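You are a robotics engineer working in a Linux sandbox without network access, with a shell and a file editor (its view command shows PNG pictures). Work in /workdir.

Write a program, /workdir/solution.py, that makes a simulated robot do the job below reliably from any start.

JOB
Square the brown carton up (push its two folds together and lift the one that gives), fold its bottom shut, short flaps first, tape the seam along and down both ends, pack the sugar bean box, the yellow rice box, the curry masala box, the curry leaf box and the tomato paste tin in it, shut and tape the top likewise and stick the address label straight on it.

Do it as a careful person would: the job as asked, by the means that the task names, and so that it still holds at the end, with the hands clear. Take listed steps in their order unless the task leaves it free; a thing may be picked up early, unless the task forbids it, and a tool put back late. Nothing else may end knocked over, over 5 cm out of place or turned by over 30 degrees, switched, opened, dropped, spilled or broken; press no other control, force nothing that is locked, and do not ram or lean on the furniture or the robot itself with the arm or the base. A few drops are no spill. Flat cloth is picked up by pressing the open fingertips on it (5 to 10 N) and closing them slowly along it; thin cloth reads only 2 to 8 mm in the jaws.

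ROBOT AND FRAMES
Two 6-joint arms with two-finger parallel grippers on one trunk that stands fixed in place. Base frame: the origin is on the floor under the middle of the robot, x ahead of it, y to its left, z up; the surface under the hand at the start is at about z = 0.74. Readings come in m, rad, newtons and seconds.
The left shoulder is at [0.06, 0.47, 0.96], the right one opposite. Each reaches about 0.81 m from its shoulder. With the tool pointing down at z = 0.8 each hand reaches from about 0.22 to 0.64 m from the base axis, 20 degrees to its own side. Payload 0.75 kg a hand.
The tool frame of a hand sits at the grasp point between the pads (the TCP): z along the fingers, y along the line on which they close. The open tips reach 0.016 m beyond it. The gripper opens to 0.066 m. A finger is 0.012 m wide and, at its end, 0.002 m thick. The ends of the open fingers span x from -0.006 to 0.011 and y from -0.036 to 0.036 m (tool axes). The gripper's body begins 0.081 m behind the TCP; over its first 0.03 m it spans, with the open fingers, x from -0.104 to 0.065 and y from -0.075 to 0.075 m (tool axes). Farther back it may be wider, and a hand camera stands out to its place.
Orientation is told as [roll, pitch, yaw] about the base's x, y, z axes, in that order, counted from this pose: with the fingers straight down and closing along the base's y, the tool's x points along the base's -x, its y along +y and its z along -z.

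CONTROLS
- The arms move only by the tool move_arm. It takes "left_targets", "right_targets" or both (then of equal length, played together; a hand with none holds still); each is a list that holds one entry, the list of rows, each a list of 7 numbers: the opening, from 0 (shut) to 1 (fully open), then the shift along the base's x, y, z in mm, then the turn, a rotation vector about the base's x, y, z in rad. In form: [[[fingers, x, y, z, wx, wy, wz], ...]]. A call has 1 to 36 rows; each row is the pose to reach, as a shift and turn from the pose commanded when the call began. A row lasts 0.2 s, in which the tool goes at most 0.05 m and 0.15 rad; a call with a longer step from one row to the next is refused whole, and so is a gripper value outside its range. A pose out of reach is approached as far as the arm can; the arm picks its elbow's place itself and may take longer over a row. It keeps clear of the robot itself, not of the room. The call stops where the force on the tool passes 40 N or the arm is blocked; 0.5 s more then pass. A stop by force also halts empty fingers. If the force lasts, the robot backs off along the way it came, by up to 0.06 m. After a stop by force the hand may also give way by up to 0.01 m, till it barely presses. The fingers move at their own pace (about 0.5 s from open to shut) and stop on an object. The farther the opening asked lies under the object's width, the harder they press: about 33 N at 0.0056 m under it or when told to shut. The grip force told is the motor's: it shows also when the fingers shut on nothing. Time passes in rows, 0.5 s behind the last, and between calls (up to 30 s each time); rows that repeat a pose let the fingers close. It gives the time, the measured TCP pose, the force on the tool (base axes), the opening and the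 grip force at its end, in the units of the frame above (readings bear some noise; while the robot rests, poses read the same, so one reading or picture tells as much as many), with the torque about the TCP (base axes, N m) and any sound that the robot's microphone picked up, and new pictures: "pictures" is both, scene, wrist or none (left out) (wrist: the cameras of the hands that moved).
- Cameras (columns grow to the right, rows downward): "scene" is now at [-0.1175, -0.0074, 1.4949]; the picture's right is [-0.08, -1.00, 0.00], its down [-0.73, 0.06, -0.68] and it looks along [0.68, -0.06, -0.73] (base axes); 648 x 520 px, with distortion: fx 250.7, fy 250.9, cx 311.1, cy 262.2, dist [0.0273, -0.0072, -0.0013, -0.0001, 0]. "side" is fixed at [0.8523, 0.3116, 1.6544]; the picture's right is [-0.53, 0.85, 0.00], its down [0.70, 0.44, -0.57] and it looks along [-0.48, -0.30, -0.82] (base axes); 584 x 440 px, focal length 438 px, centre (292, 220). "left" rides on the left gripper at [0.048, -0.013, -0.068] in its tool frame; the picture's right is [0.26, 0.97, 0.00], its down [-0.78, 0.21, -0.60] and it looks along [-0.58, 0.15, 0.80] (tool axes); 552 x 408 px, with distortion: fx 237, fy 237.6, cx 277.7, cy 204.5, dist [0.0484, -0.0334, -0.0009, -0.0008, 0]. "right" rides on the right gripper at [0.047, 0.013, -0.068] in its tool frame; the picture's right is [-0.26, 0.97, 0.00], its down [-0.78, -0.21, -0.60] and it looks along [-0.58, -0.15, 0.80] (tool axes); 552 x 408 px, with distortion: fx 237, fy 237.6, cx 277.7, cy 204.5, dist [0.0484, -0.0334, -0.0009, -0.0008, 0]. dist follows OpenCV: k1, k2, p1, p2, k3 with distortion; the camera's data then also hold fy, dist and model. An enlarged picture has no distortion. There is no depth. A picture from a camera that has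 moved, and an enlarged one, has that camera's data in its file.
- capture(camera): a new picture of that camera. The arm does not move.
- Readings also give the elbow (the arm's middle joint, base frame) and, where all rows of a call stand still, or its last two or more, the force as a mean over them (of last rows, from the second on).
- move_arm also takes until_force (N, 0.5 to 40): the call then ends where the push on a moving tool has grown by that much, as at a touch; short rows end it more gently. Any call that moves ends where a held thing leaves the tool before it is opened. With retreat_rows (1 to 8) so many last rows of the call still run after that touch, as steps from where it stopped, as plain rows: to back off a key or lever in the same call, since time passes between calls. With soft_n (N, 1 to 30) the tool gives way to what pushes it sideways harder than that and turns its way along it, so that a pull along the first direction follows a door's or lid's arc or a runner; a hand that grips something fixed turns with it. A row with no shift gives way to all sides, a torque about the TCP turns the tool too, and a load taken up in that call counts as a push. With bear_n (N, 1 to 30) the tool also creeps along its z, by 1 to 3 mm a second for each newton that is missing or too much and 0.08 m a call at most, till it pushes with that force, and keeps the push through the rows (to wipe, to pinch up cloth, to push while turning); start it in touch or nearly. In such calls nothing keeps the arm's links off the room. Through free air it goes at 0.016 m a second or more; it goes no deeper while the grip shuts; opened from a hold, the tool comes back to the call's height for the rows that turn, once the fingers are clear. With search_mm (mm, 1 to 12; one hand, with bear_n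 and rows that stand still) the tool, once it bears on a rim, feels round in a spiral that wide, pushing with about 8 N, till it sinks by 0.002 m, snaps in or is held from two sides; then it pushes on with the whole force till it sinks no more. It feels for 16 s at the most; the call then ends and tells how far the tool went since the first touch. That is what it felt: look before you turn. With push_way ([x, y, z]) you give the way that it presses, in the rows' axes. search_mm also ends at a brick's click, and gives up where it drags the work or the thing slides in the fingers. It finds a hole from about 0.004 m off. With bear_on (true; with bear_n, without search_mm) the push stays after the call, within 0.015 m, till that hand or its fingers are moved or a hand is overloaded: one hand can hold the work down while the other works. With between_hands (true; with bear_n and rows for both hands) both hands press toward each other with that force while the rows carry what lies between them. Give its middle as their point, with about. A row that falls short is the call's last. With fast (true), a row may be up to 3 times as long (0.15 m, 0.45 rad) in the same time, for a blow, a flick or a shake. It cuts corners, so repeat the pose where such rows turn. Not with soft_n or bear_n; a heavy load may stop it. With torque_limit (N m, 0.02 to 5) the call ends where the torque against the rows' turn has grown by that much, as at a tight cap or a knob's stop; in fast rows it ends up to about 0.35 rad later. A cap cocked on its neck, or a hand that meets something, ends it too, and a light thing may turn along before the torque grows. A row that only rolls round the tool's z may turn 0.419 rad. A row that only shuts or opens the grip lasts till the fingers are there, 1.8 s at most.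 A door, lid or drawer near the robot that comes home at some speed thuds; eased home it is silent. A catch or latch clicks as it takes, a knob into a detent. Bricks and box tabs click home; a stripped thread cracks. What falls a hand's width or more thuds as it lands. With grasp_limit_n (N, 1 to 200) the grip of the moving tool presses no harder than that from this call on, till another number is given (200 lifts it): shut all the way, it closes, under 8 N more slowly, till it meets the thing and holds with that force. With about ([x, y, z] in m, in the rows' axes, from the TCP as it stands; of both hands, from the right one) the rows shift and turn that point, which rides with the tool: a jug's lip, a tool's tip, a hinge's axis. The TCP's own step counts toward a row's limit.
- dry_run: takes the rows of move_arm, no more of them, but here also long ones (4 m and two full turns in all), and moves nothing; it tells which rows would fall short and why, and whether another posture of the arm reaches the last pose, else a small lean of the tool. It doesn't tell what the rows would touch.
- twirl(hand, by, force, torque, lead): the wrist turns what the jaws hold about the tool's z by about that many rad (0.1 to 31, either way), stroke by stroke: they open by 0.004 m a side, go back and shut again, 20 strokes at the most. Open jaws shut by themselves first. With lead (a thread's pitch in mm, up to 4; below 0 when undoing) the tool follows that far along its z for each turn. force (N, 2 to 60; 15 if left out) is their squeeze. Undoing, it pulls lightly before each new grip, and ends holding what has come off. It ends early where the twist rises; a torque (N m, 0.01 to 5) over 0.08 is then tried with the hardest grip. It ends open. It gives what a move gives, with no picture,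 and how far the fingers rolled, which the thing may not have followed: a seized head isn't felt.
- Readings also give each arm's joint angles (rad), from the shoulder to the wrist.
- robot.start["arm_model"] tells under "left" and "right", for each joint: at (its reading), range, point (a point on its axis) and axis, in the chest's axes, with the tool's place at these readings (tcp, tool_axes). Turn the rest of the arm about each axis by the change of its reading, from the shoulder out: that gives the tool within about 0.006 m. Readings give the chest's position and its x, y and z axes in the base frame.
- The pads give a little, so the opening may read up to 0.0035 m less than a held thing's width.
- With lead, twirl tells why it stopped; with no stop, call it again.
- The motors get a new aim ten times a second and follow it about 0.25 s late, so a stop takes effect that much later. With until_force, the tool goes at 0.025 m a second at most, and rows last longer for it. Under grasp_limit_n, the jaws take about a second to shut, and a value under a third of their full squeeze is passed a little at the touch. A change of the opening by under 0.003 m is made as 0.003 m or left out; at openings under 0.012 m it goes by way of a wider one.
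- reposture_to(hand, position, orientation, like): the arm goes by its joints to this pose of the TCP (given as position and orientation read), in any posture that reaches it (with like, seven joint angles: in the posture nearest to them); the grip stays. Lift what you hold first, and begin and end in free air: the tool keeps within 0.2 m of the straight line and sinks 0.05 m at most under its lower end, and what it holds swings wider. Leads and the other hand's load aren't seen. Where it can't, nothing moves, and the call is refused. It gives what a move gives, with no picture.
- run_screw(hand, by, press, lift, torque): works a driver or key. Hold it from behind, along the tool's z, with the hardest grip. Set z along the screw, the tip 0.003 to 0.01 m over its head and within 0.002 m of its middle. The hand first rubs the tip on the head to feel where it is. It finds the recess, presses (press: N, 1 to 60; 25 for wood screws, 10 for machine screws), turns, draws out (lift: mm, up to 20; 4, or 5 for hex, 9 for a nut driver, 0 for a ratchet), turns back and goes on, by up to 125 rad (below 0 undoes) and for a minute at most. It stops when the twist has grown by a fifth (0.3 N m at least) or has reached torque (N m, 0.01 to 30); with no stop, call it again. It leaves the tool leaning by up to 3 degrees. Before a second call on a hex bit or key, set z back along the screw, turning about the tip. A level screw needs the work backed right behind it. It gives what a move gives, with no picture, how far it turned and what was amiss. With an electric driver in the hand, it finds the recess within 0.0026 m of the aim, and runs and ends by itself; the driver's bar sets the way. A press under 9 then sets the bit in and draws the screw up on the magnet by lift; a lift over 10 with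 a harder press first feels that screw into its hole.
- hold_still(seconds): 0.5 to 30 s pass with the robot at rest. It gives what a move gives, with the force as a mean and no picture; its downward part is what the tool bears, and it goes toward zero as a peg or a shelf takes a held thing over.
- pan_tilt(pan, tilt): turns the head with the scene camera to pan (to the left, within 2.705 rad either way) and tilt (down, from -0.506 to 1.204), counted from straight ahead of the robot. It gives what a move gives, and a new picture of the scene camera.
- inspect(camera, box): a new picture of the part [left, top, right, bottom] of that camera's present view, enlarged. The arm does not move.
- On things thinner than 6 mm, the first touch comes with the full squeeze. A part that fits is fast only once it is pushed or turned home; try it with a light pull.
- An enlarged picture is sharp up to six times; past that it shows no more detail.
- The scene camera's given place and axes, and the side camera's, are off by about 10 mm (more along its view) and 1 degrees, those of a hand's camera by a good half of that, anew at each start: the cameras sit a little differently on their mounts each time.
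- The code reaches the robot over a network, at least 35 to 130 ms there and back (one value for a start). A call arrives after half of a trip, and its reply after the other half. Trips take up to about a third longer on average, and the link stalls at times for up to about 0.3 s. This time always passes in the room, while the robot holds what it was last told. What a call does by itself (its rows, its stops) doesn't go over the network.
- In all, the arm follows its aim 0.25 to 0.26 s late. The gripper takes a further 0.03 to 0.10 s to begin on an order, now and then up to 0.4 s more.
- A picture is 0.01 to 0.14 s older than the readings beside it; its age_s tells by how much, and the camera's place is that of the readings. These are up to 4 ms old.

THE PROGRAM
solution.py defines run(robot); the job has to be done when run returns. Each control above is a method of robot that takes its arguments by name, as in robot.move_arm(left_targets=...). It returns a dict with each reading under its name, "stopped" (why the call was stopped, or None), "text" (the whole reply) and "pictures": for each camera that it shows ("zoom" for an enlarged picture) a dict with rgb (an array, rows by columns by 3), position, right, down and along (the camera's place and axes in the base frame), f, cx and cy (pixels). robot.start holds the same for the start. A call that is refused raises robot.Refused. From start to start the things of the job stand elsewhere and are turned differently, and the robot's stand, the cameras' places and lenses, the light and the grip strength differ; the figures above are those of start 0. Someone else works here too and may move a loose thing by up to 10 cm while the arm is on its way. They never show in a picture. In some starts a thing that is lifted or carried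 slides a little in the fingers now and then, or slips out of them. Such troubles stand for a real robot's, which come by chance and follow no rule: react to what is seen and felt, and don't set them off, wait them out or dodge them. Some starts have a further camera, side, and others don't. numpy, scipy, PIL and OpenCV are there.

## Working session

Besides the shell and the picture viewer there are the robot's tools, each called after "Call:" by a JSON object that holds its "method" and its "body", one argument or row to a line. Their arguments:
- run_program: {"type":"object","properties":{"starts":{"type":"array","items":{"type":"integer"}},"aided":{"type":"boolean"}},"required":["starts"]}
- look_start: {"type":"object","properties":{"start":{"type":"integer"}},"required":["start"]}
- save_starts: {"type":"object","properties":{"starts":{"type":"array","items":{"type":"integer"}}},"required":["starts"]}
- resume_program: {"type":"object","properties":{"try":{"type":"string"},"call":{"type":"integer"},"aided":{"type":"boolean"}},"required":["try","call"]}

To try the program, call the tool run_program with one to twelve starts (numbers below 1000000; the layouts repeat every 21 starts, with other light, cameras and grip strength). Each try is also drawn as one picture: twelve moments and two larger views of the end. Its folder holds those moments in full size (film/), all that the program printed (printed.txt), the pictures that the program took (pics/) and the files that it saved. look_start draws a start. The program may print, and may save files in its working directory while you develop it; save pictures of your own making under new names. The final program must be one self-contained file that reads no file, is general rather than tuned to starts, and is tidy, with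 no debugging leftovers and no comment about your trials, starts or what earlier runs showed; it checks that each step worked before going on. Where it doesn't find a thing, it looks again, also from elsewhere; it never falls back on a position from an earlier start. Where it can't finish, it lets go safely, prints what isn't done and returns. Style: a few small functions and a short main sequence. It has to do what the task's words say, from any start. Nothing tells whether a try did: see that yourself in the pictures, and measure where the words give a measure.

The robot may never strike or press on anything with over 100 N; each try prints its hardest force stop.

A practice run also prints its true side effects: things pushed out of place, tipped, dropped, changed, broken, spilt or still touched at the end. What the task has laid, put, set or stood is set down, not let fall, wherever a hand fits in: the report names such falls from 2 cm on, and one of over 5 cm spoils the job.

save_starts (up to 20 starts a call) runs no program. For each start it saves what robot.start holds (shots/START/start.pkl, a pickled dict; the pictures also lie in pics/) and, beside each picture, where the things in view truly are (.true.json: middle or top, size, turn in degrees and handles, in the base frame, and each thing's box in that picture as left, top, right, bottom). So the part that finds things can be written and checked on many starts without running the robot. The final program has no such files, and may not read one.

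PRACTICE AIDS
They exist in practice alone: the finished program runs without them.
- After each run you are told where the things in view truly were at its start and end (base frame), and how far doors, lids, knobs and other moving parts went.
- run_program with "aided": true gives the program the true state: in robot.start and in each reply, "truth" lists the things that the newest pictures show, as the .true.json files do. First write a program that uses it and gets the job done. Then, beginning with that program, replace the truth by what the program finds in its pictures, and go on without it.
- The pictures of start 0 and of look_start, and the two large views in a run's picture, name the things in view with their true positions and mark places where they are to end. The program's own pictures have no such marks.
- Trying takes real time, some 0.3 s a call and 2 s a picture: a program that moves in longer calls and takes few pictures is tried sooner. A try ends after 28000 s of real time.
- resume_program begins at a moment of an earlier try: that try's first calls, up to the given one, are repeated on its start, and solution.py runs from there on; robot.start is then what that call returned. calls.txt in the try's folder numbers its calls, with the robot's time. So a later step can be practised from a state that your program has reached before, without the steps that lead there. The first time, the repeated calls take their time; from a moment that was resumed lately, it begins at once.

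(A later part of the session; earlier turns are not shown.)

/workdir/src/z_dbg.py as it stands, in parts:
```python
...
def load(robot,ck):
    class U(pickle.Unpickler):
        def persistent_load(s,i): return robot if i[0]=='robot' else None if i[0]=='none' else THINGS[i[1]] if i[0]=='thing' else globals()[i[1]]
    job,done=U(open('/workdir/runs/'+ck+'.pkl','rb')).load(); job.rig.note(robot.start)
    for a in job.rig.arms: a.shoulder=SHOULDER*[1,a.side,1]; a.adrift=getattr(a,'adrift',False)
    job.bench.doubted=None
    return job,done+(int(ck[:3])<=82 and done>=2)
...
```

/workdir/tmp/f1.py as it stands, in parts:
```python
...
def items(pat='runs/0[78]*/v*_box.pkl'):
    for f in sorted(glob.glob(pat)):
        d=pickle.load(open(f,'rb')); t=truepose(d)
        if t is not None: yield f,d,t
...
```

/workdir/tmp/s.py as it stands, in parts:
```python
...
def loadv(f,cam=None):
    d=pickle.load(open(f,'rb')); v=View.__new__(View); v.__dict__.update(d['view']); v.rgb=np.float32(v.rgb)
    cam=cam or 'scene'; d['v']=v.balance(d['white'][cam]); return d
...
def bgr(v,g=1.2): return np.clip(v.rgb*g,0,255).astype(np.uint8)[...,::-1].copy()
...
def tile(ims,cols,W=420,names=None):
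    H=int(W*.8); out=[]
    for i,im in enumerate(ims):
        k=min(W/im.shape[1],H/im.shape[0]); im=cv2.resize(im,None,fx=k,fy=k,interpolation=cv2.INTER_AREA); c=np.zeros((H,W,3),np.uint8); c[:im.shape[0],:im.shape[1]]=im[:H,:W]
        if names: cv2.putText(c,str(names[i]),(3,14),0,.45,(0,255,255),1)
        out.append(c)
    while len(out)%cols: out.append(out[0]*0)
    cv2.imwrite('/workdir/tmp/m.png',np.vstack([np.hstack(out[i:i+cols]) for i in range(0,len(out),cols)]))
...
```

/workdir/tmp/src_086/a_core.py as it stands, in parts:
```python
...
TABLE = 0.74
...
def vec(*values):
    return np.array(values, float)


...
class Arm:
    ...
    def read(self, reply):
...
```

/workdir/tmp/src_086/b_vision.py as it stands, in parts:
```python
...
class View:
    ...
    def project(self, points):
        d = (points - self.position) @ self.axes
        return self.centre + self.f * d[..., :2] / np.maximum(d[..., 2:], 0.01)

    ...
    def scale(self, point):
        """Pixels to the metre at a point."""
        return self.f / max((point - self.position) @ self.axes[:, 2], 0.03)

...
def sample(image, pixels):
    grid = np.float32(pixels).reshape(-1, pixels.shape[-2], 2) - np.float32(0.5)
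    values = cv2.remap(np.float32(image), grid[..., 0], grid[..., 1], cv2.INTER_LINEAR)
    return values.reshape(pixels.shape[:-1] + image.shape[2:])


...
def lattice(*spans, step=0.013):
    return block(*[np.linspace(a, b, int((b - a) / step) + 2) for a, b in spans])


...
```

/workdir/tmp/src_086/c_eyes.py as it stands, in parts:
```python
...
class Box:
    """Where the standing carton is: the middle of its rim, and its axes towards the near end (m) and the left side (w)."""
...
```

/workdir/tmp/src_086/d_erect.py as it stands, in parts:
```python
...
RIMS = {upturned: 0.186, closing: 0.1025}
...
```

```bash
cd /workdir; cat src/g_pack.py; cat src/z_dbg.py; cat b.sh x.sh final.sh sum.sh
```

```text
# ---------------------------------------------------------------- packing

HAND = np.concatenate([lattice((-0.035, 0.035), (-0.075, 0.075), (-0.105, -0.07)),
                       lattice((-0.104, -0.04), (-0.022, 0.022), (-0.13, -0.081)),
                       lattice((0.035, 0.065), (-0.025, 0.025), (-0.1, -0.06)),
                       lattice((-0.035, 0.035), (-0.035, 0.035), (-0.22, -0.11), step=0.03)])
FEEDER = [block((-0.036, 0.085), (-0.06, 0.06), (0, 0.075)), block((-0.057, 0), (-0.038, 0.038), (0.073, 0.077))]
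GUN = [block((-0.066, 0.07), (-0.012, 0.012), (0, 0.044)), block((0.06, 0.245), (-0.048, -0.005), (0, 0.055))] + [
    block((-0.055, 0.055), (-0.023, 0.023), (0, 0.054)) @ rot(Z, a) + vec(0.124, 0.027, 0) for a in (0, 45, 90, 135)]
GUN_ROOM = block((-0.17, 0.25), (-0.07, 0.08), (0, 0.1))
WORKING_PLACE = np.array([solid((0.35, 0.25, 0.1), vec(0.362, -0.026, WORKING_YAW)), solid((0.31, 0.29, 0.1), vec(0.345, -0.025, 0))])
FLOOR = 0.0075
SLOTS = {SUGAR: (0.058, -0.005, 0, 0), RICE: (-0.012, -0.008, 0, 0.011), MASALA: (0.06, -0.003, 0.042, 0),
         LEAF: (-0.01, 0.026, 0.042, 0.014), TIN: (-0.012, -0.046, 0.042, 0.016)}


def hand_points(opening):
    """Points that fill the hand, in its tool axes."""
    fingers = [block((-0.001 - 0.4 * d, 0.005, 0.011 + 0.2 * d), (opening / 2, opening / 2 + 0.003 + 0.4 * d), (TIP - d,))
               for d in np.arange(0, 0.08, 0.007)]
    return np.concatenate([HAND] + [finger * [1, side, 1] for finger in fingers for side in (1, -1)])


def filling(thing, pose):
    """Points that fill a thing on the table."""
    length, width, height = thing.size
    if thing.round:
        return drum(*pose[:2], width / 2, TABLE + np.linspace(0, height, 4))
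    return on_table([lattice((-length / 2, length / 2), (-width / 2, width / 2), (0, height))], pose)[0]


def clearance(points, solids):
    """Least distance of points from blocks; below zero inside one."""
    edges = solids[:, [4, 2, 1]] - solids[:, :1]
    size = np.linalg.norm(edges, axis=2)
    out = np.abs((points - solids.mean(1)[:, None]) @ (edges / size[..., None]).transpose(0, 2, 1)) - size[:, None] / 2
    return (np.linalg.norm(np.maximum(out, 0), axis=2) + np.minimum(out.max(2), 0)).min()


def free_way(arm, options, solids, opening, first):
    """(room, poses) of a way down to one of the options: (cost, position, axes, held points in the tool's axes)."""
    hand = hand_points(opening)
    slopes = [0 * X] + [s * heading(a) for s in (0.15, 0.4) for a in np.arange(8) * np.pi / 4]

    def room_at(p, R, points):
        return clearance(p + points @ R.T, solids) if arm.margin(joints_for(arm.side, p, R)) > 0.07 else -1

    ranked = sorted(((min(room_at(p, R, hand), 0.01), cost, p, R, held) for cost, p, R, held in options), key=lambda o: o[1] - o[0])
    best = (-0.02, -1, None)
    for room, cost, p, R, held in ranked[:20]:
        start, points = p - first * R[:, 2], np.r_[hand, held]
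        inward = np.cross(arm.outward(p), Z)
        for lean, slope in itertools.product((0, 12, 24), slopes):
            way, least = [], room
            for t in np.linspace(0, 1, 13)[1:]:
                if least - cost > best[0] + 0.0005:
                    way.append((start + t * (0.975 - start[2]) * (Z + slope), rot(inward, lean * t) @ R))
                    least = min(least, room_at(*way[-1], points))
            if least - cost > best[0] + 0.0005:
                best = (least - cost, least, [way[-1], (start, R), (p, R)])
    return best[1:]


def carried_along(hand, before, after):
    """The pose of a hand that keeps its place on a thing whose pose on the table changes."""
    spin = about_z(after[2] - before[2])
    return vec(*after[:2], 0) + spin @ (hand[0] - vec(*before[:2], 0)), spin @ hand[1]


def leaning(yaw, tilt, roll):
    """Tool axes closing across a heading, leant by tilt towards the heading and rolled about it."""
    a = heading(yaw)
    return rot(a, roll) @ tool(-Z - np.tan(np.radians(tilt)) * a, np.cross(a, Z))


def plan_grasp(rig, thing, pose, solids):
    """(room, way down, arm) for the better hand. A rolled hand goes down till its lower finger touches the table."""
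    options, points = [], filling(thing, pose)
    for yaw, tilt, roll, off in itertools.product(pose[2] + np.radians(range(0, 360, 30 if thing.round else 180)), (10, 2, 18, 26, 40),
                                                  range(-24, 25, 6), (0,) if thing.round else (0, 0.012, -0.012)):
        level = max(0.45 * thing.size[2] - 0.0004 * abs(roll), 0.033 * np.sin(np.radians(abs(roll))) + 0.006 * np.sin(np.radians(tilt)) - 0.001)
        p, R = by_tip(vec(*pose[:2], TABLE + level) + off * heading(yaw), leaning(yaw, tilt, roll))
        cost = 0.0001 * abs(tilt - 10) + 0.006 * (tilt > 30) + 0.00001 * roll ** 2 + 0.2 * abs(off)
        options.append((cost, p, R, (points - p) @ R))
    plans = [(*free_way(arm, options, solids, JAWS, 0.55 * thing.size[2] + 0.016), arm) for arm in rig.arms]
    return max(plans, key=lambda plan: plan[0] - 0.01 * norm(plan[2].shoulder[:2] - pose[:2]))


def plan_drop(arm, thing, held, slot, box, solids):
    """(room, way down) to set a held thing crosswise on a point in the carton."""
    options = []
    for way, tilt, roll, off in itertools.product((1, -1), (-4, 3, 10, 17), range(-20, 21, 4), (0, 0.005, -0.005, 0.01, -0.01)):
        R = leaning(box.pose[2] + way * np.pi / 2, tilt, roll)
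        points = held @ R.T
        p = slot + off * box.w - vec(*points.mean(0)[:2], points[:, 2].min())
        slant = np.ptp(points[:, 2]) - thing.size[2]
        if slant < 0.028:
            options.append((0.3 * slant + 0.3 * abs(off), p, R, held))
    return free_way(arm, options, solids, min(thing.size[1] + 0.01, JAWS), 0)


class Bench:
    """What lies on the table besides the carton, and the moves that carry the goods."""

    def __init__(self, rig, eyes, gun):
        self.rig, self.eyes, self.gun = rig, eyes, gun
        self.goods, self.label, self.doubted = {}, vec(0.58, 0.28, 0), None

    def look(self):
        self.gun.seek()
        self.seek_label()
        for thing in GOODS:
            self.seek(thing)

    def seek_label(self):
        self.label = self.eyes.seek(LABEL.name, find_label, 0.25, [vec(*self.label[:2], TABLE + FEEDER_TOP)], PLACES)

    def seek(self, thing):
        last = [vec(*self.goods[thing][:2], TABLE)] if thing in self.goods else []
        self.goods[thing] = self.eyes.seek(thing.name, thing.find, 0.25, last, PLACES)
        return self.goods[thing]

    def solids(self, parts, without):
        return np.array([*parts, STAND, *on_table(FEEDER, self.label), *on_table(GUN, self.gun.pose),
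                         *(solid(thing.size, pose) for thing, pose in self.goods.items() if thing is not without)])

    def pick(self, thing, parts):
        """Take a thing off the table; gives the arm, the way it took, and the thing's points in the tool's axes.

        If the hand's camera misses it, the head looks again, and is believed if it finds it unmoved."""
        rig, pose = self.rig, self.seek(thing)
        room, way, arm = plan_grasp(rig, thing, pose, self.solids(parts, thing))
        log(thing.name, pose, arm.name, round(room, 4))  #D
        if room < 0.001:
            raise Failed(f'there is no room to grip the {thing.name}')
        rig.go(arm, grip=1.0, grasp_limit_n=200)
        rig.sweep(arm, joints_for(arm.side, *way[0]))
        rig.go(arm, *way[1], speed=0.1, free=True)
        view = self.eyes.hand(arm)
        seen = thing.track(view, pose)
        rig.keep(view, 'hand', pose=pose, name=thing.name); log('  seen', seen, round(thing.dbg, 2)); rig.thing(thing.name)  #D
        if seen is None or moved(pose, seen, 0.06) > 0.012:
            doubted, self.doubted, seen = self.doubted, pose, pose
            if doubted is None or norm((doubted - pose)[:2]) > 0.004:
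                rig.go(arm, *way[0])
                raise Failed(f'the {thing.name} was not where it had been seen')
        self.goods[thing], way = seen, [carried_along(step, pose, seen) for step in way]
        rig.go(arm, *way[1], speed=0.05)
        rig.settle(arm)
        rig.go(arm, *way[2], speed=0.05)
        rig.show('down', arm)  #D
        if arm.lag(-Z) < 0.009:
            rig.go(arm, grip=0, hold=5, grasp_limit_n=12)
        held = (filling(thing, seen) - arm.p) @ arm.R
        if not arm.holds(thing.size[1]):
            rig.move({arm: [(None, None, 1.0)] * 3 + way[1::-1]}, grasp_limit_n=200)
            raise Failed(f'the {thing.name} was not gripped')
        rig.move({arm: way[1::-1]}, speed=0.1)
        dbg_held(rig, arm, thing, held)  #D
        return arm, way, held

    def lay(self, arm, thing, way, slide=0 * X):
        """Set the held thing down by a way, after sliding it along just above its place."""
        rig, (p, R) = self.rig, way[-1]
        rig.sweep(arm, joints_for(arm.side, *way[0]))
        dbg_held(rig, arm, thing)  #D
        if not arm.holds(thing.size[1]):
            raise Failed(f'the {thing.name} slipped')
        rig.go(arm, p + 0.007 * Z, R, speed=0.08, free=True)
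        rig.settle(arm)
        rig.move({arm: [(p + slide + 0.005 * Z,), (p + slide - 0.001 * Z,)]}, speed=0.03)
        rig.show('set', arm); dbg_held(rig, arm, thing)  #D
        if not arm.holds(thing.size[1]) or arm.lag(-Z) > 0.02:
            raise Failed(f'the {thing.name} did not get to its place')
        rig.go(arm, grip=min((thing.size[1] + 0.009) / JAWS, 1), hold=3, grasp_limit_n=200)
        rig.move({arm: [(p + slide + 0.03 * Z,), way[0]]}, speed=0.08)
        rig.park(arm)

    def lay_aside(self, arm, thing, grasp, parts, needed=()):
        """Set the held thing down where it and the hand have room, out of the blocks of room that are needed."""
        pose, solids = self.goods[thing], self.solids(parts, thing)
        needed = np.array([*needed, *solids, *on_table([GUN_ROOM], self.gun.pose)])
        alike = [at for other, at in self.goods.items() if other is not thing and other.colour == thing.colour]
        hand, best = hand_points(JAWS), (-1, pose, grasp)
        for x, y, spin in itertools.product(np.arange(0.32, 0.59, 0.02), np.arange(0.2, 0.53, 0.02), (0, 45, -45, 90)):
            goal = vec(x, -arm.side * y, pose[2] + np.radians(spin))
            end, own = carried_along(grasp, pose, goal), filling(thing, goal)
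            cost = 0.02 * moved(pose, goal, 0.05) + 0.02 * any(norm((at - goal)[:2]) < 0.16 for at in alike)
            room = min(clearance(own, needed), 0.57 - np.abs(own[:, 1]).max(), 0.03)
            if room - cost > best[0] and all(arm.margin(joints_for(arm.side, end[0] + up * Z, end[1])) > 0.15 for up in (0, 0.2)):
                room = min(room, 2 * clearance(end[0] + hand @ end[1].T, solids))
                best = max(best, (room - cost, goal, end), key=lambda b: b[0])
        _, goal, (p, R) = best
        log('aside', goal, round(best[0], 3))  #D
        self.lay(arm, thing, [(p + 0.2 * Z, R), (p, R)])
        self.goods[thing] = goal

    def set_aside(self, thing, parts, needed):
        arm, way, _ = self.pick(thing, parts)
        self.lay_aside(arm, thing, way[-1], [*parts, *opened(np.r_[PACKING_POSE, -0.6, -0.6])], needed)


def put_in(job, thing):
    bench, (along, across, up, slide) = job.bench, SLOTS[thing]
    job.see(opened, (-35, -35))
    box, parts = Box(job.carton, FLOOR), opened(job.carton)
    arm, way_back, held = bench.pick(thing, parts)
    room, way = plan_drop(arm, thing, held, box.at(along, across, up), box, np.array(parts))
    log('drop', round(room, 4))  #D
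    try:
        if room < -0.003:
            raise Failed(f'there is no room to put the {thing.name} in')
        bench.lay(arm, thing, way, slide * box.m)
    except Failed:
        if arm.holds(thing.size[1]):
            job.rig.shift(arm, max(way_back[0][0][2] - arm.p[2], 0) * Z, speed=0.08)
            bench.lay_aside(arm, thing, way_back[-1], parts)
        raise
    del bench.goods[thing]


def pack(job):
    for thing in GOODS:
        job.rig.retry(lambda: put_in(job, thing), tries=5)
    dbg_packed(job)  #D


# ---- development helpers
import pickle, os, traceback, time
np.set_printoptions(precision=4, suppress=True, linewidth=200)
_log=open('log.txt','w',buffering=1); DBG={}; CUR=[None]
def log(*a): print(*a,file=_log)
Rig0=Rig
class Rig(Rig0):
    n=0; t=0
    def note(s,r):
        s.last=r; s.t=r.get('t',s.t); CUR[0]=s
        if r.get('stopped'): log(f'[{s.n}]  STOP',r['stopped'][:130])
        extra=[l for l in r['text'].split('\n') if not l.startswith(('left_','right_','t:','chest','head','left joints','right joints','stop')) and 'times; it' not in l and l and l!='taken' and not re.fullmatch(r'heard: rip(, rip)*',l)]
        if extra and s.n: log(f'[{s.n}]  text:',str(extra).replace('out of reach, approached as far as the arm can','')[:200])
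        return Rig0.note(s,r)
    def call(s,name,**kw):
        s.n+=1
        try: return Rig0.call(s,name,**kw)
        except s.robot.Refused as e: s.n-=1; log(f'[{s.n}] REFUSED',name,str(e)[:150]); raise
    def trouble(s,e): log(f'[{s.n}] TROUBLE',str(e)[:110],*[f'{t.name}:{t.lineno}' for t in traceback.extract_tb(e.__traceback__)[1:] if t.name not in('<lambda>','retry','move','play','go')]); s.show(); s.call('capture',camera='scene'); s.ang()
    def show(s,tag='',*hs):
        for h in hs or s.arms:
            log(f'[{s.n}] {tag} {h.name[0]} p{np.round(h.p,3)} dp{np.round((h.p-h.aim_p)*1000).astype(int)} dR{np.round(np.degrees(rotvec(h.R@h.aim_R.T)),1)} f{np.round(h.force).astype(int)} w{h.width} q{np.round(h.q,1)}')
    def snap(s,cam='scene'):
        if SNAP or cam is None: return s.call('capture',camera='scene')
    def ang(s,tag=''):
        sh=lambda n:''.join(w[0] if w!='back' else 'k' for w in n.split()[2:])
        if s.last.get('truth'): log(f'[{s.n}]',tag,' '.join(sorted(f"{sh(t['name'])}={t['now']:.0f}" for t in s.last.get('truth',[]) if 'now' in t)),*[(t['centre'],t['yaw'],t['tilt']) for t in s.last.get('truth',[]) if t['name']=='brown carton'])
    def truth(s,name): return next((t for t in s.last.get('truth') or [] if name in t['name']),None)
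    def thing(s,name):
        t=s.truth(name)
        if t: log(f'[{s.n}]',name,[t.get(k) for k in ('centre','yaw','tilt')])
    def keep(s,view,tag,**kw):
        d={k:v for k,v in view.__dict__.items() if k not in('hue','saturation','value','robot')}; d['rgb']=np.uint8(d['rgb'].round())
        pickle.dump(dict(view=d,white=JOB[0].eyes.white,truth=s.last.get('truth'),**kw),open(f'v{s.n:03d}_{tag}.pkl','wb'))
JOB=[None]; THINGS={t.name:t for t in (*GOODS,HANDLE,LABEL)}
def save(job,done):
    class P(pickle.Pickler):
        def persistent_id(s,o):
            if o is job.rig.robot: return ('robot',)
            if o is job.rig.last or isinstance(o,np.ndarray) and o.size>1e5: return ('none',)
            if isinstance(o,Thing): return ('thing',o.name)
            if isinstance(o,type) and globals().get(o.__name__) is o: return ('cls',o.__name__)
    with open(f'ck{job.rig.n}.pkl','wb') as f: P(f).dump((job,done))
    log('checkpoint',job.rig.n,STEPS[done][0],round(job.rig.t),f'cpu {time.process_time():.0f}')
def load(robot,ck):
    class U(pickle.Unpickler):
        def persistent_load(s,i): return robot if i[0]=='robot' else None if i[0]=='none' else THINGS[i[1]] if i[0]=='thing' else globals()[i[1]]
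    job,done=U(open('/workdir/runs/'+ck+'.pkl','rb')).load(); job.rig.note(robot.start)
    for a in job.rig.arms: a.shoulder=SHOULDER*[1,a.side,1]; a.adrift=getattr(a,'adrift',False)
    job.bench.doubted=None
    return job,done+(int(ck[:3])<=82 and done>=2)
def draw(v,name,parts=None,mask=None):
    im=np.clip(v.rgb*1.2,0,255).astype(np.uint8)[...,::-1].copy()
    if mask is not None: cv2.drawContours(im,cv2.findContours(np.uint8(mask),cv2.RETR_LIST,cv2.CHAIN_APPROX_NONE)[0],-1,(0,255,0),1)
    if parts is not None:
        for p in v.project(outline(v,parts)[0]@np.concatenate(parts)): cv2.circle(im,tuple(int(a) for a in p),1,(255,0,255),-1)
    cv2.imwrite(f'{name}{CUR[0].n:03d}.png',im)
def unfold(v,box,W=.0005):
    a=np.arange(-.09,.09,W); ims=[]
    for kind,r in (('top',np.arange(-.122,.122,W)),('near',np.arange(0,-.1,-W))):
        A,B=np.meshgrid(a,r)
        P=box.top-A[...,None]*box.w+(B[...,None]*box.m+.0025*Z if kind=='top' else (B[...,None]+.0025)*Z+.122*box.m)
        im=np.clip(sample(v.rgb,v.project(P))*1.5,0,255).astype(np.uint8)[...,::-1].copy()
        for k in range(0,len(r),int(round(.01/W))): im[k,:8]=255
        im[0]=(0,255,0); ims.append(im)
    return np.vstack(ims)
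def dbg_fit(view,shape,x,score,start):
    draw(view,'fit',shape(x)); CUR[0].keep(view,'box',x=x,shape=shape.__name__); log('see',shape.__name__,x[:2].round(4),np.degrees(x[2:]).round(1),round(score,2),start if any(start) else '')
def dbg_gun(g,view,parts,held,x,support):
    draw(view,'gun',parts); a=g.arm; g.rig.keep(view,'gun',p=a.p,R=a.R,origin=g.origin,axes=g.axes); log('gun',(x[:3]*1000).round(1),np.degrees(x[3:]).round(1),round(support,2))
def dbg_roll(gun,box,pt):
    B=np.array([box.m,box.w,Z]); r=gun.arm; rig=gun.rig; rips='r'*' '.join(re.findall('heard.*',rig.last['text'])).count('rip'); more=[np.degrees(B@rotvec(r.R@r.aim_R.T)).round(1)]
    if SNAP>1:
        rig.snap(); t=rig.truth('gun'); A=r.R@gun.axes
        if t: more+=[t['tilt'],round(float(np.degrees(np.arccos(A[2,2]))),1),(B@(vec(*t['centre'])-r.p-r.R@gun.origin)*1000).round(),t['yaw']]
    log(' ',rig.n,tuple(round(float(a),3) for a in pt),(B@(r.p+r.R@(gun.origin+gun.axes@ROLLER)-box.at(pt[0]-.122,0,pt[1]+.0025))*1000).round(),(B@r.force).round(),rips,*more)
def dbg_tape(job,shape):
    box=Box(job.carton,RIMS[shape]); v=job.eyes.scene(box.top,.2); job.rig.keep(v,'tape',x=job.carton,rim=RIMS[shape]); cv2.imwrite(f'tape{job.rig.n:03d}.png',unfold(v,box))
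def dbg_wall(v,box,end):
    A,B=np.meshgrid(np.arange(-.09,.09,.001),np.arange(.02,-.11,-.001)); P=box.top-end*A[...,None]*box.w+np.minimum(B,0)[...,None]*Z+end*(.122-np.maximum(B,0))[...,None]*box.m
    im=sample(v.rgb,v.project(P)); im=np.clip(im*130/np.median(im[30:100]),0,255).astype(np.uint8)[...,::-1].copy(); im[20::10,:6]=255; im[20,::3]=(0,255,0); cv2.imwrite(f'wall{CUR[0].n:03d}{"nf"[end<0]}.png',im)
def dbg_held(rig,arm,thing,held=None):
    if held is not None: DBG['held']=held.mean(0)
    if SNAP and rig.robot.start.get('truth'):
        v=JOB[0].eyes.hand(arm); rig.keep(v,'held',name=thing.name,p=arm.p,R=arm.R,held=DBG['held']); t=rig.truth(thing.name)
        if t: log('   in hand',(((vec(*t['centre'])-arm.p)@arm.R-DBG['held'])*1000).round(),t['yaw'],t['tilt'],arm.width)
def dbg_packed(job):
    rig=job.rig; rig.call('capture',camera='scene'); box=Box(job.carton,FLOOR)
    log(*[(t['name'][:12],((vec(*t['centre'])-box.top)@np.c_[box.m,box.w,Z]).round(3),t['yaw'],t['tilt']) for t in rig.last.get('truth') or [] if t['name'] in [g.name for g in GOODS]])
def dbg_label(job,box,pose):
    log('label at',None if pose is None else (((vec(*pose[:2],0)-box.top)@np.c_[box.m,box.w]).round(4),round(np.degrees(wrap(pose[2]-box.pose[2],np.pi)),1)),round(getattr(LABEL,'dbg',0),2)); job.rig.thing('label'); dbg_tape(job,closing)
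def go(robot,ck=None,until=99):
    if isinstance(ck,dict): ck=min(ck,key=lambda k:abs(ck[k]-robot.start['t']))
    job,done=load(robot,ck) if ck else (Job(robot),-1); JOB[0]=job
    for k,(name,step,tries) in enumerate(STEPS):
        if done<k<=until:
            try: job.rig.retry(lambda:step(job),tries=tries)
            except Failed as e:
                log('FAILED',name,e); print('FAILED',name,e); return job
            save(job,k)
    log('DONE'); return job
#!/bin/bash
# b.sh [ck|None] [until] [snap]   dev build
cd /workdir; ck=${1:-None}; [[ $ck != None && $ck != {* ]] && ck="'$ck'"
(cat src/[a-z]_*.py; printf "SNAP=${3:-1}\ndef run(robot): go(robot,$ck,${2:-99})\n") > solution.py && python3 -m py_compile solution.py
#!/bin/bash
# x.sh tmp/exp.py : dev build with an experiment's own run()
cd /workdir; (cat src/[a-z]_*.py; echo "SNAP=1"; cat $1) > solution.py && python3 -m py_compile solution.py
#!/bin/bash
cd /workdir; cat src/[a-y]_*.py | grep -v '#D$' > solution.py && python3 -m py_compile solution.py && python3 -m pyflakes solution.py 2>/dev/null; wc -l solution.py
#!/bin/bash
# sum.sh run : short summary of the logs
for d in $(ls -d /workdir/runs/$1_* | sort -V); do n=${d##*start}; echo "== $n (layout $((n%21)))"; grep -E "TROUBLE|FAILED|STOP|DONE|Traceback|Error|label at|REFUSED|thud${2:+|$2}" $d/log.txt $d/printed.txt -h | sed 's/(the readings are from after.*//; s/; the commanded pose is.*one//' | cut -c1-150 | head -${3:-12}; done
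```

```bash
cd /workdir; cat tmp/ed.py; cat tmp/s.py; cat tmp/f6.py; cat tmp/f7.py; cat tmp/r8.py; cat mont.py; ls runs/086_start66/*.png | head -40
```

```text
def sub(f,a,b,c=1):
    f=f.replace("src/","")
    s=open('/workdir/src/'+f).read(); assert a in s,(f,a); open('/workdir/src/'+f,'w').write(s.replace(a,b,c))
def cut(f,a,b,new):
    f=f.replace("src/","")
    s=open('/workdir/src/'+f).read(); i=s.index(a); j=s.index(b,i) if b else len(s); open('/workdir/src/'+f,'w').write(s[:i]+new+s[j:])
# offline prelude for the src build
import json,sys,glob,pickle,os
src=''.join(open(f).read() for f in sorted(glob.glob('/workdir/src/[a-y]_*.py')))
exec('\n'.join(l for l in src.split('\n') if not l.endswith('#D')))
np.set_printoptions(precision=3,suppress=True,linewidth=200)
def loadv(f,cam=None):
    d=pickle.load(open(f,'rb')); v=View.__new__(View); v.__dict__.update(d['view']); v.rgb=np.float32(v.rgb)
    cam=cam or 'scene'; d['v']=v.balance(d['white'][cam]); return d
def picview(f):
    c=json.load(open(f[:-4]+'.json')); c=c.get('camera',c) if isinstance(c.get('camera'),dict) else c
    return View(dict(c,rgb=cv2.imread(f)[...,::-1]))
def bgr(v,g=1.2): return np.clip(v.rgb*g,0,255).astype(np.uint8)[...,::-1].copy()
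def dots(im,v,parts,col=(255,0,255)):
    for p in v.project(outline(v,parts)[0]@np.concatenate(parts)): cv2.circle(im,tuple(int(a) for a in p),1,col,-1)
    return im
def tile(ims,cols,W=420,names=None):
    H=int(W*.8); out=[]
    for i,im in enumerate(ims):
        k=min(W/im.shape[1],H/im.shape[0]); im=cv2.resize(im,None,fx=k,fy=k,interpolation=cv2.INTER_AREA); c=np.zeros((H,W,3),np.uint8); c[:im.shape[0],:im.shape[1]]=im[:H,:W]
        if names: cv2.putText(c,str(names[i]),(3,14),0,.45,(0,255,255),1)
        out.append(c)
    while len(out)%cols: out.append(out[0]*0)
    cv2.imwrite('/workdir/tmp/m.png',np.vstack([np.hstack(out[i:i+cols]) for i in range(0,len(out),cols)]))
def truth(n):
    T={t['name']:t for f in glob.glob(f'/workdir/shots/{n}/pics/*.true.json') for t in json.load(open(f))['things']}
    t=T['brown carton back wall']; a=unit(t['axis']); yaw=np.arctan2(a[0],-a[1]); yaw=wrap(yaw+np.pi/2,np.pi)-np.pi/2; u=heading(yaw)
    T['flat']=np.r_[vec(*t['centre'][:2])-.085*u[:2],yaw]
    return T
def fake_arm(side,q=None):
    a=Arm('right' if side>0 else 'left',side); a.q=joints_for(side,PARKED*[1,side,1],DOWN) if q is None else q; a.aim_at(a.q); a.p,a.R=a.aim_p,a.aim_R; return a
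def fake_gun():
    g=Gun.__new__(Gun); g.arm=fake_arm(1); g.axes=tool(rot(Y,-44)@-Z,-Y).T; g.origin=g.axes@vec(-.04,0,.006); g.origin,g.axes=rot(Y,-5)@g.origin,rot(Y,-5)@g.axes; return g
exec(open('/workdir/tmp/s.py').read())
rows=[]
for f in sorted(glob.glob('/workdir/runs/0[78]*/v*_box.pkl')):
    d=pickle.load(open(f,'rb'))
    if d['shape'] not in('upturned','closing') or not d['truth']: continue
    if d['view']['size'][0]<600: continue
    w='bottom' if d['shape']=='upturned' else 'top'
    A={t['name'].split()[2]:t['now'] for t in d['truth'] if 'now' in t and w+' flap' in t['name']}
    s=[A[k] for k in('left','right') if k in A]; l=[A[k] for k in('front','back') if k in A]
    x=np.degrees(d['x'][3:]); rows.append((f,d['shape'],x,s,l))
pickle.dump(rows,open('/workdir/tmp/rows.pkl','wb'))
bad=[r for r in rows if (r[3] and max(r[4] or [0])<30 and abs(np.mean(r[3])-r[2][0])>18) or (r[4] and abs(np.mean(r[4])-r[2][1])>15)]
print(len(rows),len(bad))
for r in bad: print(r[0][14:],r[1],r[2].round(),np.round(r[3]),np.round(r[4]))
exec(open('/workdir/tmp/f1.py').read().split("if __name__")[0])
import multiprocessing as mp
cv2.setNumThreads(1)
old=card_mask
def m1(view):
    paper=(view.saturation<0.22)&(view.value>1.1)
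    return old(view)&~paper
def m2(view):
    paper=(view.saturation<0.22)&(view.value>0.8)
    return old(view)&~paper
MASKS=dict(old=old,m1=m1,m2=m2)
def work(a):
    global card_mask
    f,name=a; card_mask=MASKS[name]
    d=loadv(f); v=d['v']; t=truepose(d); sh=globals()[d['shape']]
    w='bottom' if d['shape']=='upturned' else 'top'
    A={k['name'].split()[2]:k['now'] for k in d['truth'] if 'now' in k and w+' flap' in k['name']}
    s=[A[k] for k in('left','right') if k in A]; l=[A[k] for k in('front','back') if k in A]
    if not l or np.ptp(l)>20 or (s and np.ptp(s)>20): return None
    s,l=np.mean(s or [90]),np.mean(l)
    G=[(-35,-35)] if d['shape']=='opened' else [(0,0),(70,0)] if s<45 else [(95,0),(45,0),(95,55)] if l<30 else [(95,55),(95,15),(90,85)] if l<75 else [(90,90),(90,55)]
    rs=np.random.RandomState(hash(f)%1000); x=fit_carton(v,sh,[np.r_[t+rs.randn(3)*[.006,.006,.03],np.radians(k)] for k in G])
    if x is None: return f,None,None
    e=0 if d['shape']=='opened' else np.degrees(x[3])-s if l<30 else np.degrees(x[4])-l
    return f,x[:3]-t,e
if __name__=='__main__':
    fs=[f for f,d,t in items(sys.argv[1]) if d['view']['size'][0]>600]
    for name in sys.argv[2:]:
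        with mp.Pool(os.cpu_count()) as P: R=[r for r in P.map(work,[(f,name) for f in fs]) if r]
        by={}
        for f,e,a in R:
            if e is not None: by.setdefault(f.split('/')[1],[]).append(e)
        E=np.array([e-np.median(by[f.split('/')[1]],0) for f,e,a in R if e is not None])*[1000,1000,57.3]
        print(name,len(R),'none',[f[5:] for f,e,a in R if e is None],'rms',np.sqrt((E**2).mean(0)).round(2),'max',np.abs(E).max(0).round(1),'mean',(np.mean([e for f,e,a in R if e is not None],0)*[1000,1000,57.3]).round(1))
        print('  angle',' '.join(f"{f.split('/')[1][1:].replace('start','')}/{f.split('/')[-1][1:4]}:{a:.0f}" for f,e,a in R if e is not None and abs(a)>14))
exec(open('/workdir/tmp/s.py').read())
import re
g=Gun.__new__(Gun); g.axes=tool(rot(Y,-44)@-Z,-Y).T; g.origin=g.axes@vec(-.04,0,.006); g.origin,g.axes=rot(Y,-5)@g.origin,rot(Y,-5)@g.axes
def el(pose,rim,*pt):
    p,R=g.upright(Box(pose,rim),*pt); return joints_for(1,p,R)[2]
if __name__=='__main__' and len(sys.argv)>1:
  out=[]
  for f in sorted(glob.glob('/workdir/runs/%s*/log.txt'%sys.argv[1])):
    L=open(f).read().split('\n'); pose=None
    for i,l in enumerate(L):
        m=re.match(r'see (\w+) \[ *(\S+) +(\S+) *\] \[ *([\d.]+)',l)
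        if m: pose=vec(float(m[2]),float(m[3].rstrip(']')),np.radians(float(m[4]))); rim=.186 if m[1]=='upturned' else .1025
        if l.startswith('gun [') and L[i-1].startswith('gun ['):
            out.append((round(el(pose,rim,-.016,-.04,3),2),rim,f.split('/')[-2],pose[:2].round(3).tolist(),round(np.degrees(pose[2])),L[i+1][:60]))
  for o in sorted(out): print(*o)
import sys,glob,cv2,numpy as np,os
# mont.py run pattern cols width
run=sorted(glob.glob('/workdir/runs/*'),key=os.path.getmtime)[-1] if sys.argv[1]=='last' else glob.glob('/workdir/runs/'+sys.argv[1]+'*')[0]
fs=[]
for pat in sys.argv[2].split(','): fs+=sorted(glob.glob(run+'/'+(pat if '/' in pat else 'pics/'+pat)+('' if pat.endswith('g') else '*.png')))
cols=int(sys.argv[3]) if len(sys.argv)>3 else 3; W=int(sys.argv[4]) if len(sys.argv)>4 else 480; H=int(W*.78)
ims=[]
if os.path.exists('/workdir/tmp/m.png'): os.remove('/workdir/tmp/m.png')
for f in fs:
    im=cv2.imread(f)
    if os.environ.get('UP') and os.path.exists(f[:-4]+'.json'):
        import json; c=json.load(open(f[:-4]+'.json')); c=c.get('camera',c) if isinstance(c.get('camera'),dict) else c
        a=np.degrees(np.arctan2(c['right'][2],-c['down'][2]))
        if abs(a)>8 and abs(c['along'][2])<.9: im=cv2.warpAffine(im,cv2.getRotationMatrix2D((im.shape[1]/2,im.shape[0]/2),a,1),im.shape[1::-1])
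    k=min(W/im.shape[1],H/im.shape[0]); im=cv2.resize(im,None,fx=k,fy=k,interpolation=cv2.INTER_AREA)
    g=np.clip(110/max(im.mean(),1),1,1.8); im=np.clip(255*(im/255.)**(1/g**.8),0,255).astype(np.uint8)
    c=np.zeros((H,W,3),np.uint8); c[:im.shape[0],:im.shape[1]]=im[:H,:W]
    cv2.putText(c,os.path.basename(f)[:-4],(3,14),0,.5,(0,255,255),1); ims.append(c)
while len(ims)%cols: ims.append(np.zeros((H,W,3),np.uint8))
cv2.imwrite('/workdir/tmp/m.png',np.vstack([np.hstack(ims[i:i+cols]) for i in range(0,len(ims),cols)])); print(run,len(fs))
runs/086_start66/film.png
runs/086_start66/fit111.png
runs/086_start66/fit112.png
runs/086_start66/fit130.png
runs/086_start66/fit131.png
runs/086_start66/fit149.png
runs/086_start66/fit150.png
runs/086_start66/fit162.png
runs/086_start66/fit164.png
runs/086_start66/fit174.png
runs/086_start66/fit176.png
runs/086_start66/fit186.png
```

```bash
cd /workdir; cp -r src tmp/src_090; cat > tmp/g1.py <<'E'
exec(open('/workdir/tmp/s.py').read())
rows=pickle.load(open('/workdir/tmp/rows.pkl','rb'))
import random; random.seed(2)
cls={'open':[r for r in rows if r[1]=='upturned' and r[3] and np.mean(r[3])<30],
 'short':[r for r in rows if r[1]=='upturned' and r[3] and np.mean(r[3])>70 and max(r[4] or [0])<30],
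 'long':[r for r in rows if r[4] and 30<np.mean(r[4])<75],
 'shut':[r for r in rows if r[4] and np.mean(r[4])>80]}
ims=[];names=[]
for k,v in cls.items():
    print(k,len(v)); random.shuffle(v)
    pick=[r for r in v if '086_start66' in r[0] or '086_start58' in r[0]][:1]+v[:4]
    for r in pick[:4]:
        d=loadv(r[0]); vw=d['v']; c=vw.project(vec(*d['x'][:2],TABLE+.15)); s=int(.22*vw.scale(vec(*d['x'][:2],TABLE+.15)))
        im=bgr(vw)[max(int(c[1])-s,0):int(c[1])+s,max(int(c[0])-s,0):int(c[0])+s]; ims.append(im); names.append(f'{r[0][14:26]} {np.round(r[3])} {np.round(r[4])}')
tile(ims,4,330,names)
E
python3 tmp/g1.py
```

```text
open 77
short 86
long 56
shut 151
```

View /workdir/tmp/m.png

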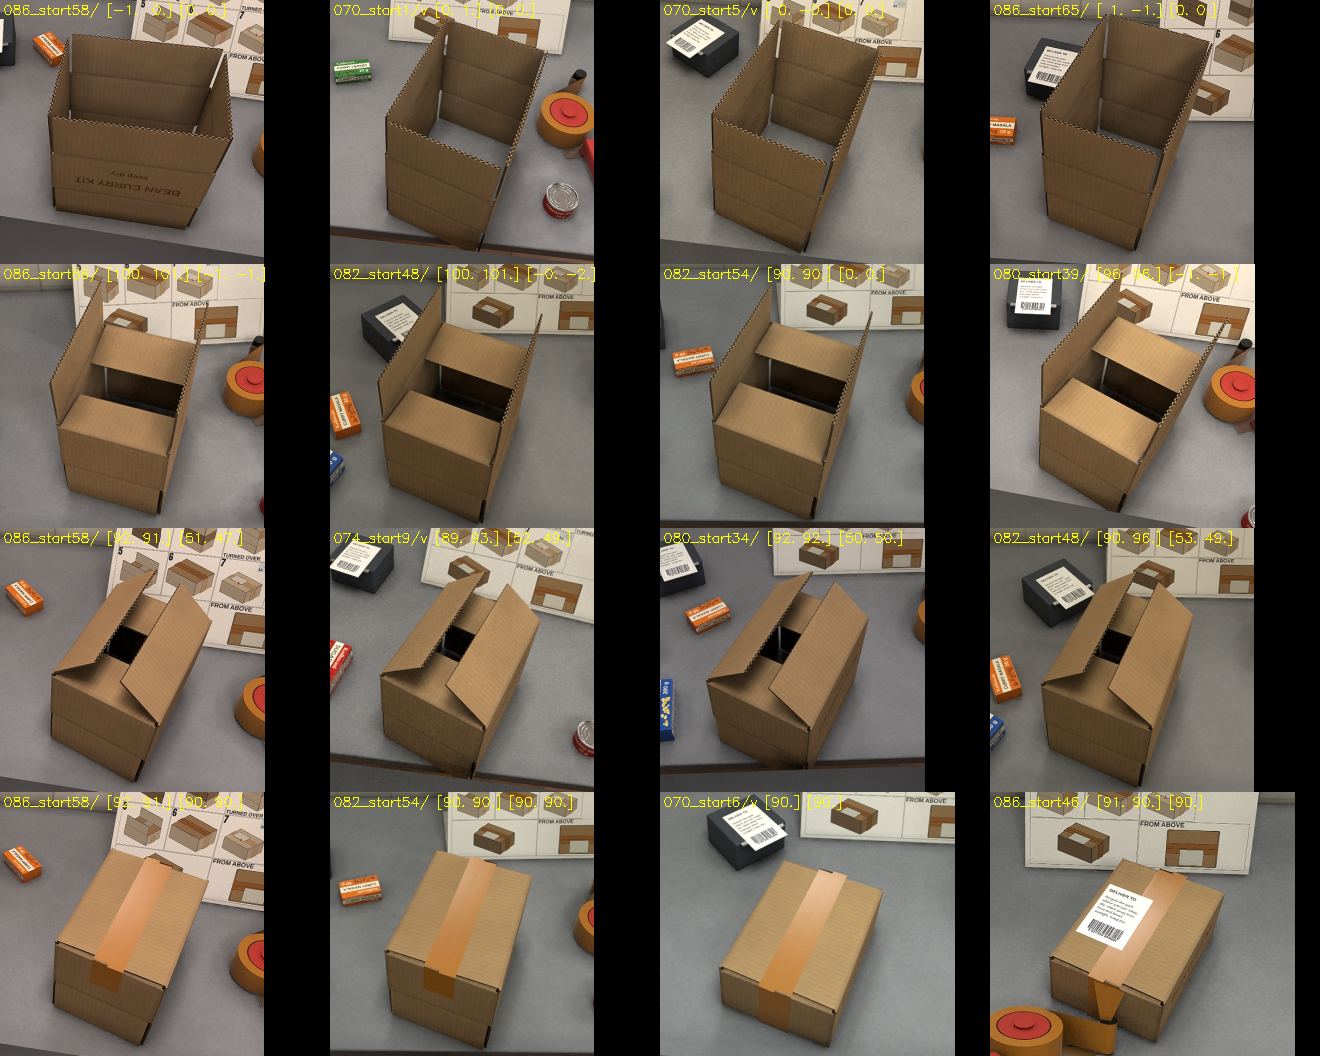

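```bash
cd /workdir; cat > tmp/g2.py <<'E'
exec(open('/workdir/tmp/s.py').read())
rows=pickle.load(open('/workdir/tmp/rows.pkl','rb'))
F={}
for r in rows:
    s,l=r[3],r[4]
    k='open' if s and np.mean(s)<30 else 'short' if s and np.mean(s)>70 and max(l or [0])<30 else 'long' if l and 30<np.mean(l)<75 else 'shut' if l and np.mean(l)>80 else 'other'
    d=loadv(r[0]); v=d['v']; box=Box(d['x'],RIMS[globals()[r[1]]])
    def S(img,al,ac,up=(0.0025,.0025)): return sample(img,v.project(box.top+lattice(al,ac,up,step=.005)@[box.m,box.w,Z]))
    wall=np.median(S(v.value,(.122,.122),(-.06,.06),(-.08,-.02)))
    near=np.median(S(v.value,(.06,.1),(-.03,.03))); far=np.median(S(v.value,(-.1,-.06),(-.03,.03)))
    gap=np.percentile(S(v.value,(-.03,.03),(-.04,.04)),5)
    tp=[np.median(S(v.saturation,(a-.03,a+.03),(sd*.008,sd*.014) if sd>0 else (-.014,-.008)))-np.median(S(v.saturation,(a-.03,a+.03),(.045,.065) if sd>0 else (-.065,-.045))) for a in(-.08,0,.08) for sd in(1,-1)]
    F.setdefault((k,r[1]),[]).append((near/wall,far/wall,gap/wall,min(tp),r[0][14:32],np.round(s),np.round(l)))
for k,v in sorted(F.items()):
    A=np.array([x[:4] for x in v]); print(k,len(v))
    for i,n in enumerate(('near','far','gap','tape')): o=np.argsort(A[:,i]); print('   ',n,A[o[:4],i].round(2),np.median(A[:,i]).round(2),A[o[-4:],i].round(2),v[o[0]][4:],v[o[-1]][4:])
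E
python3 tmp/g2.py
```

```text
('long', 'closing') 6
    near [1.5  1.53 1.55 1.55] 1.55 [1.55 1.55 1.84 1.85] ('082_start48/v460_b', array([94.]), array([52.])) ('086_start46/v628_b', array([91.]), array([53., 53.]))
    far [1.68 1.7  1.7  1.7 ] 1.7 [1.7  1.7  2.09 2.09] ('082_start48/v460_b', array([94.]), array([52.])) ('086_start46/v628_b', array([91.]), array([53., 53.]))
    gap [0.02 0.02 0.05 0.05] 0.05 [0.05 0.05 0.05 0.05] ('086_start46/v616_b', array([91.]), array([53., 53.])) ('082_start48/v501_b', array([94.]), array([54., 53.]))
    tape [-0.01 -0.01 -0.01 -0.01] -0.01 [-0.01 -0.01 -0.01 -0.01] ('082_start48/v460_b', array([94.]), array([52.])) ('086_start46/v628_b', array([91.]), array([53., 53.]))
('long', 'upturned') 50
    near [1.07 1.38 1.38 1.4 ] 1.64 [1.95 1.97 1.99 1.99] ('070_start4/v273_bo', array([93.]), array([53., 48.])) ('080_start40/v202_b', array([88., 94.]), array([47., 53.]))
    far [1.03 1.41 1.47 1.49] 1.72 [1.98 1.99 2.05 2.11] ('070_start4/v273_bo', array([93.]), array([53., 48.])) ('080_start30/v178_b', array([90., 93.]), array([51., 45.]))
    gap [0.01 0.01 0.01 0.01] 0.02 [0.04 0.05 0.05 0.99] ('086_start57/v194_b', array([92., 90.]), array([50., 47.])) ('070_start4/v273_bo', array([93.]), array([53., 48.]))
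    tape [-0.09 -0.05 -0.05 -0.05] -0.02 [-0.01 -0.   -0.   -0.  ] ('086_start63/v222_b', array([93., 92.]), array([50., 43.])) ('080_start40/v202_b', array([88., 94.]), array([47., 53.]))
('open', 'upturned') 77
    near [0.65 0.65 0.66 0.67] 1.04 [1.09 1.09 1.12 1.13] ('086_start48/v127_b', array([-1.,  1.]), array([-0.])) ('080_start36/v162_b', array([ 0., -1.]), array([0., 0.]))
    far [0.51 0.51 0.54 0.55] 0.95 [1.07 1.48 1.49 1.56] ('086_start57/v151_b', array([ 0., -1.]), array([0.])) ('080_start36/v162_b', array([ 0., -1.]), array([0., 0.]))
    gap [0.43 0.43 0.46 0.51] 0.61 [0.75 0.75 0.77 0.8 ] ('086_start57/v171_b', array([ 1., -1.]), array([0., 0.])) ('086_start59/v184_b', array([-1., -0.]), array([0.]))
    tape [-0.5  -0.5  -0.46 -0.07] -0.02 [0.   0.01 0.02 0.03] ('080_start36/v157_b', array([ 0., -1.]), array([0., 0.])) ('086_start63/v168_b', array([-1.,  0.]), array([0.]))
('other', 'upturned') 3
    near [1.92 1.94 1.94] 1.94 [1.92 1.94 1.94] ('082_start46/v186_b', array([56.]), array([1., 1.])) ('082_start41/v176_b', array([48.]), array([-1., -1.]))
    far [0.46 0.47 2.06] 0.47 [0.46 0.47 2.06] ('082_start41/v174_b', array([48.]), array([-1., -1.])) ('082_start46/v186_b', array([56.]), array([1., 1.]))
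    gap [0.07 0.35 0.35] 0.35 [0.07 0.35 0.35] ('082_start46/v186_b', array([56.]), array([1., 1.])) ('082_start41/v174_b', array([48.]), array([-1., -1.]))
    tape [-0.02 -0.02 -0.01] -0.02 [-0.02 -0.02 -0.01] ('082_start46/v186_b', array([56.]), array([1., 1.])) ('082_start41/v174_b', array([48.]), array([-1., -1.]))
('short', 'upturned') 86
    near [1.55 1.56 1.56 1.6 ] 1.89 [2.18 2.18 2.25 2.25] ('086_start66/v186_b', array([100., 101.]), array([-1., -1.])) ('080_start30/v167_b', array([98., 99.]), array([-1., -2.]))
    far [1.63 1.64 1.64 1.65] 1.92 [2.19 2.19 2.27 2.28] ('086_start66/v186_b', array([100., 101.]), array([-1., -1.])) ('080_start30/v167_b', array([98., 99.]), array([-1., -2.]))
    gap [0.09 0.09 0.1  0.11] 0.2 [0.28 0.28 0.32 0.33] ('080_start34/v147_b', array([92., 92.]), array([ 0., -1.])) ('086_start41/v198_b', array([96., 97.]), array([-46.,  -1.]))
    tape [-0.18 -0.17 -0.12 -0.11] -0.01 [0. 0. 0. 0.] ('086_start41/v198_b', array([96., 97.]), array([-46.,  -1.])) ('086_start48/v158_b', array([ 99., 100.]), array([-0., -1.]))
('shut', 'closing') 76
    near [1.85 1.85 2.01 2.01] 2.15 [2.41 2.41 2.41 2.42] ('074_start3/v453_bo', array([91.]), array([90.])) ('082_start51/v519_b', array([91.]), array([90.]))
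    far [1.9  1.91 2.16 2.18] 2.43 [2.84 2.87 2.88 2.88] ('074_start3/v441_bo', array([91.]), array([90.])) ('086_start63/v512_b', array([90.]), array([90.]))
    gap [1.78 1.78 1.79 1.79] 1.99 [2.22 2.23 2.24 2.29] ('074_start3/v517_bo', array([91.]), array([90.])) ('082_start51/v555_b', array([91.]), array([90.]))
    tape [-0.16 -0.16 -0.16 -0.16] -0.08 [0.01 0.01 0.1  0.1 ] ('070_start2/v556_bo', array([90.]), array([89.])) ('086_start64/v486_b', array([91.]), array([90.]))
('shut', 'upturned') 75
    near [1.94 1.95 1.96 1.96] 2.21 [2.51 2.52 2.55 2.63] ('074_start3/v210_bo', array([93., 90.]), array([90., 90.])) ('080_start30/v236_b', array([90., 92.]), array([90., 90.]))
    far [1.95 1.97 2.07 2.07] 2.37 [2.72 2.72 2.77 2.77] ('074_start3/v210_bo', array([93., 90.]), array([90., 90.])) ('086_start63/v286_b', array([93., 92.]), array([90., 90.]))
    gap [1.67 1.68 1.68 1.69] 1.93 [2.39 2.43 2.44 2.52] ('082_start60/v257_b', array([91., 95.]), array([90., 90.])) ('080_start30/v236_b', array([90., 92.]), array([90., 90.]))
    tape [-0.17 -0.17 -0.16 -0.16] -0.02 [0.04 0.04 0.13 0.13] ('070_start2/v215_bo', array([90., 92.]), array([90.])) ('086_start64/v253_b', array([92., 91.]), array([90., 90.]))
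```

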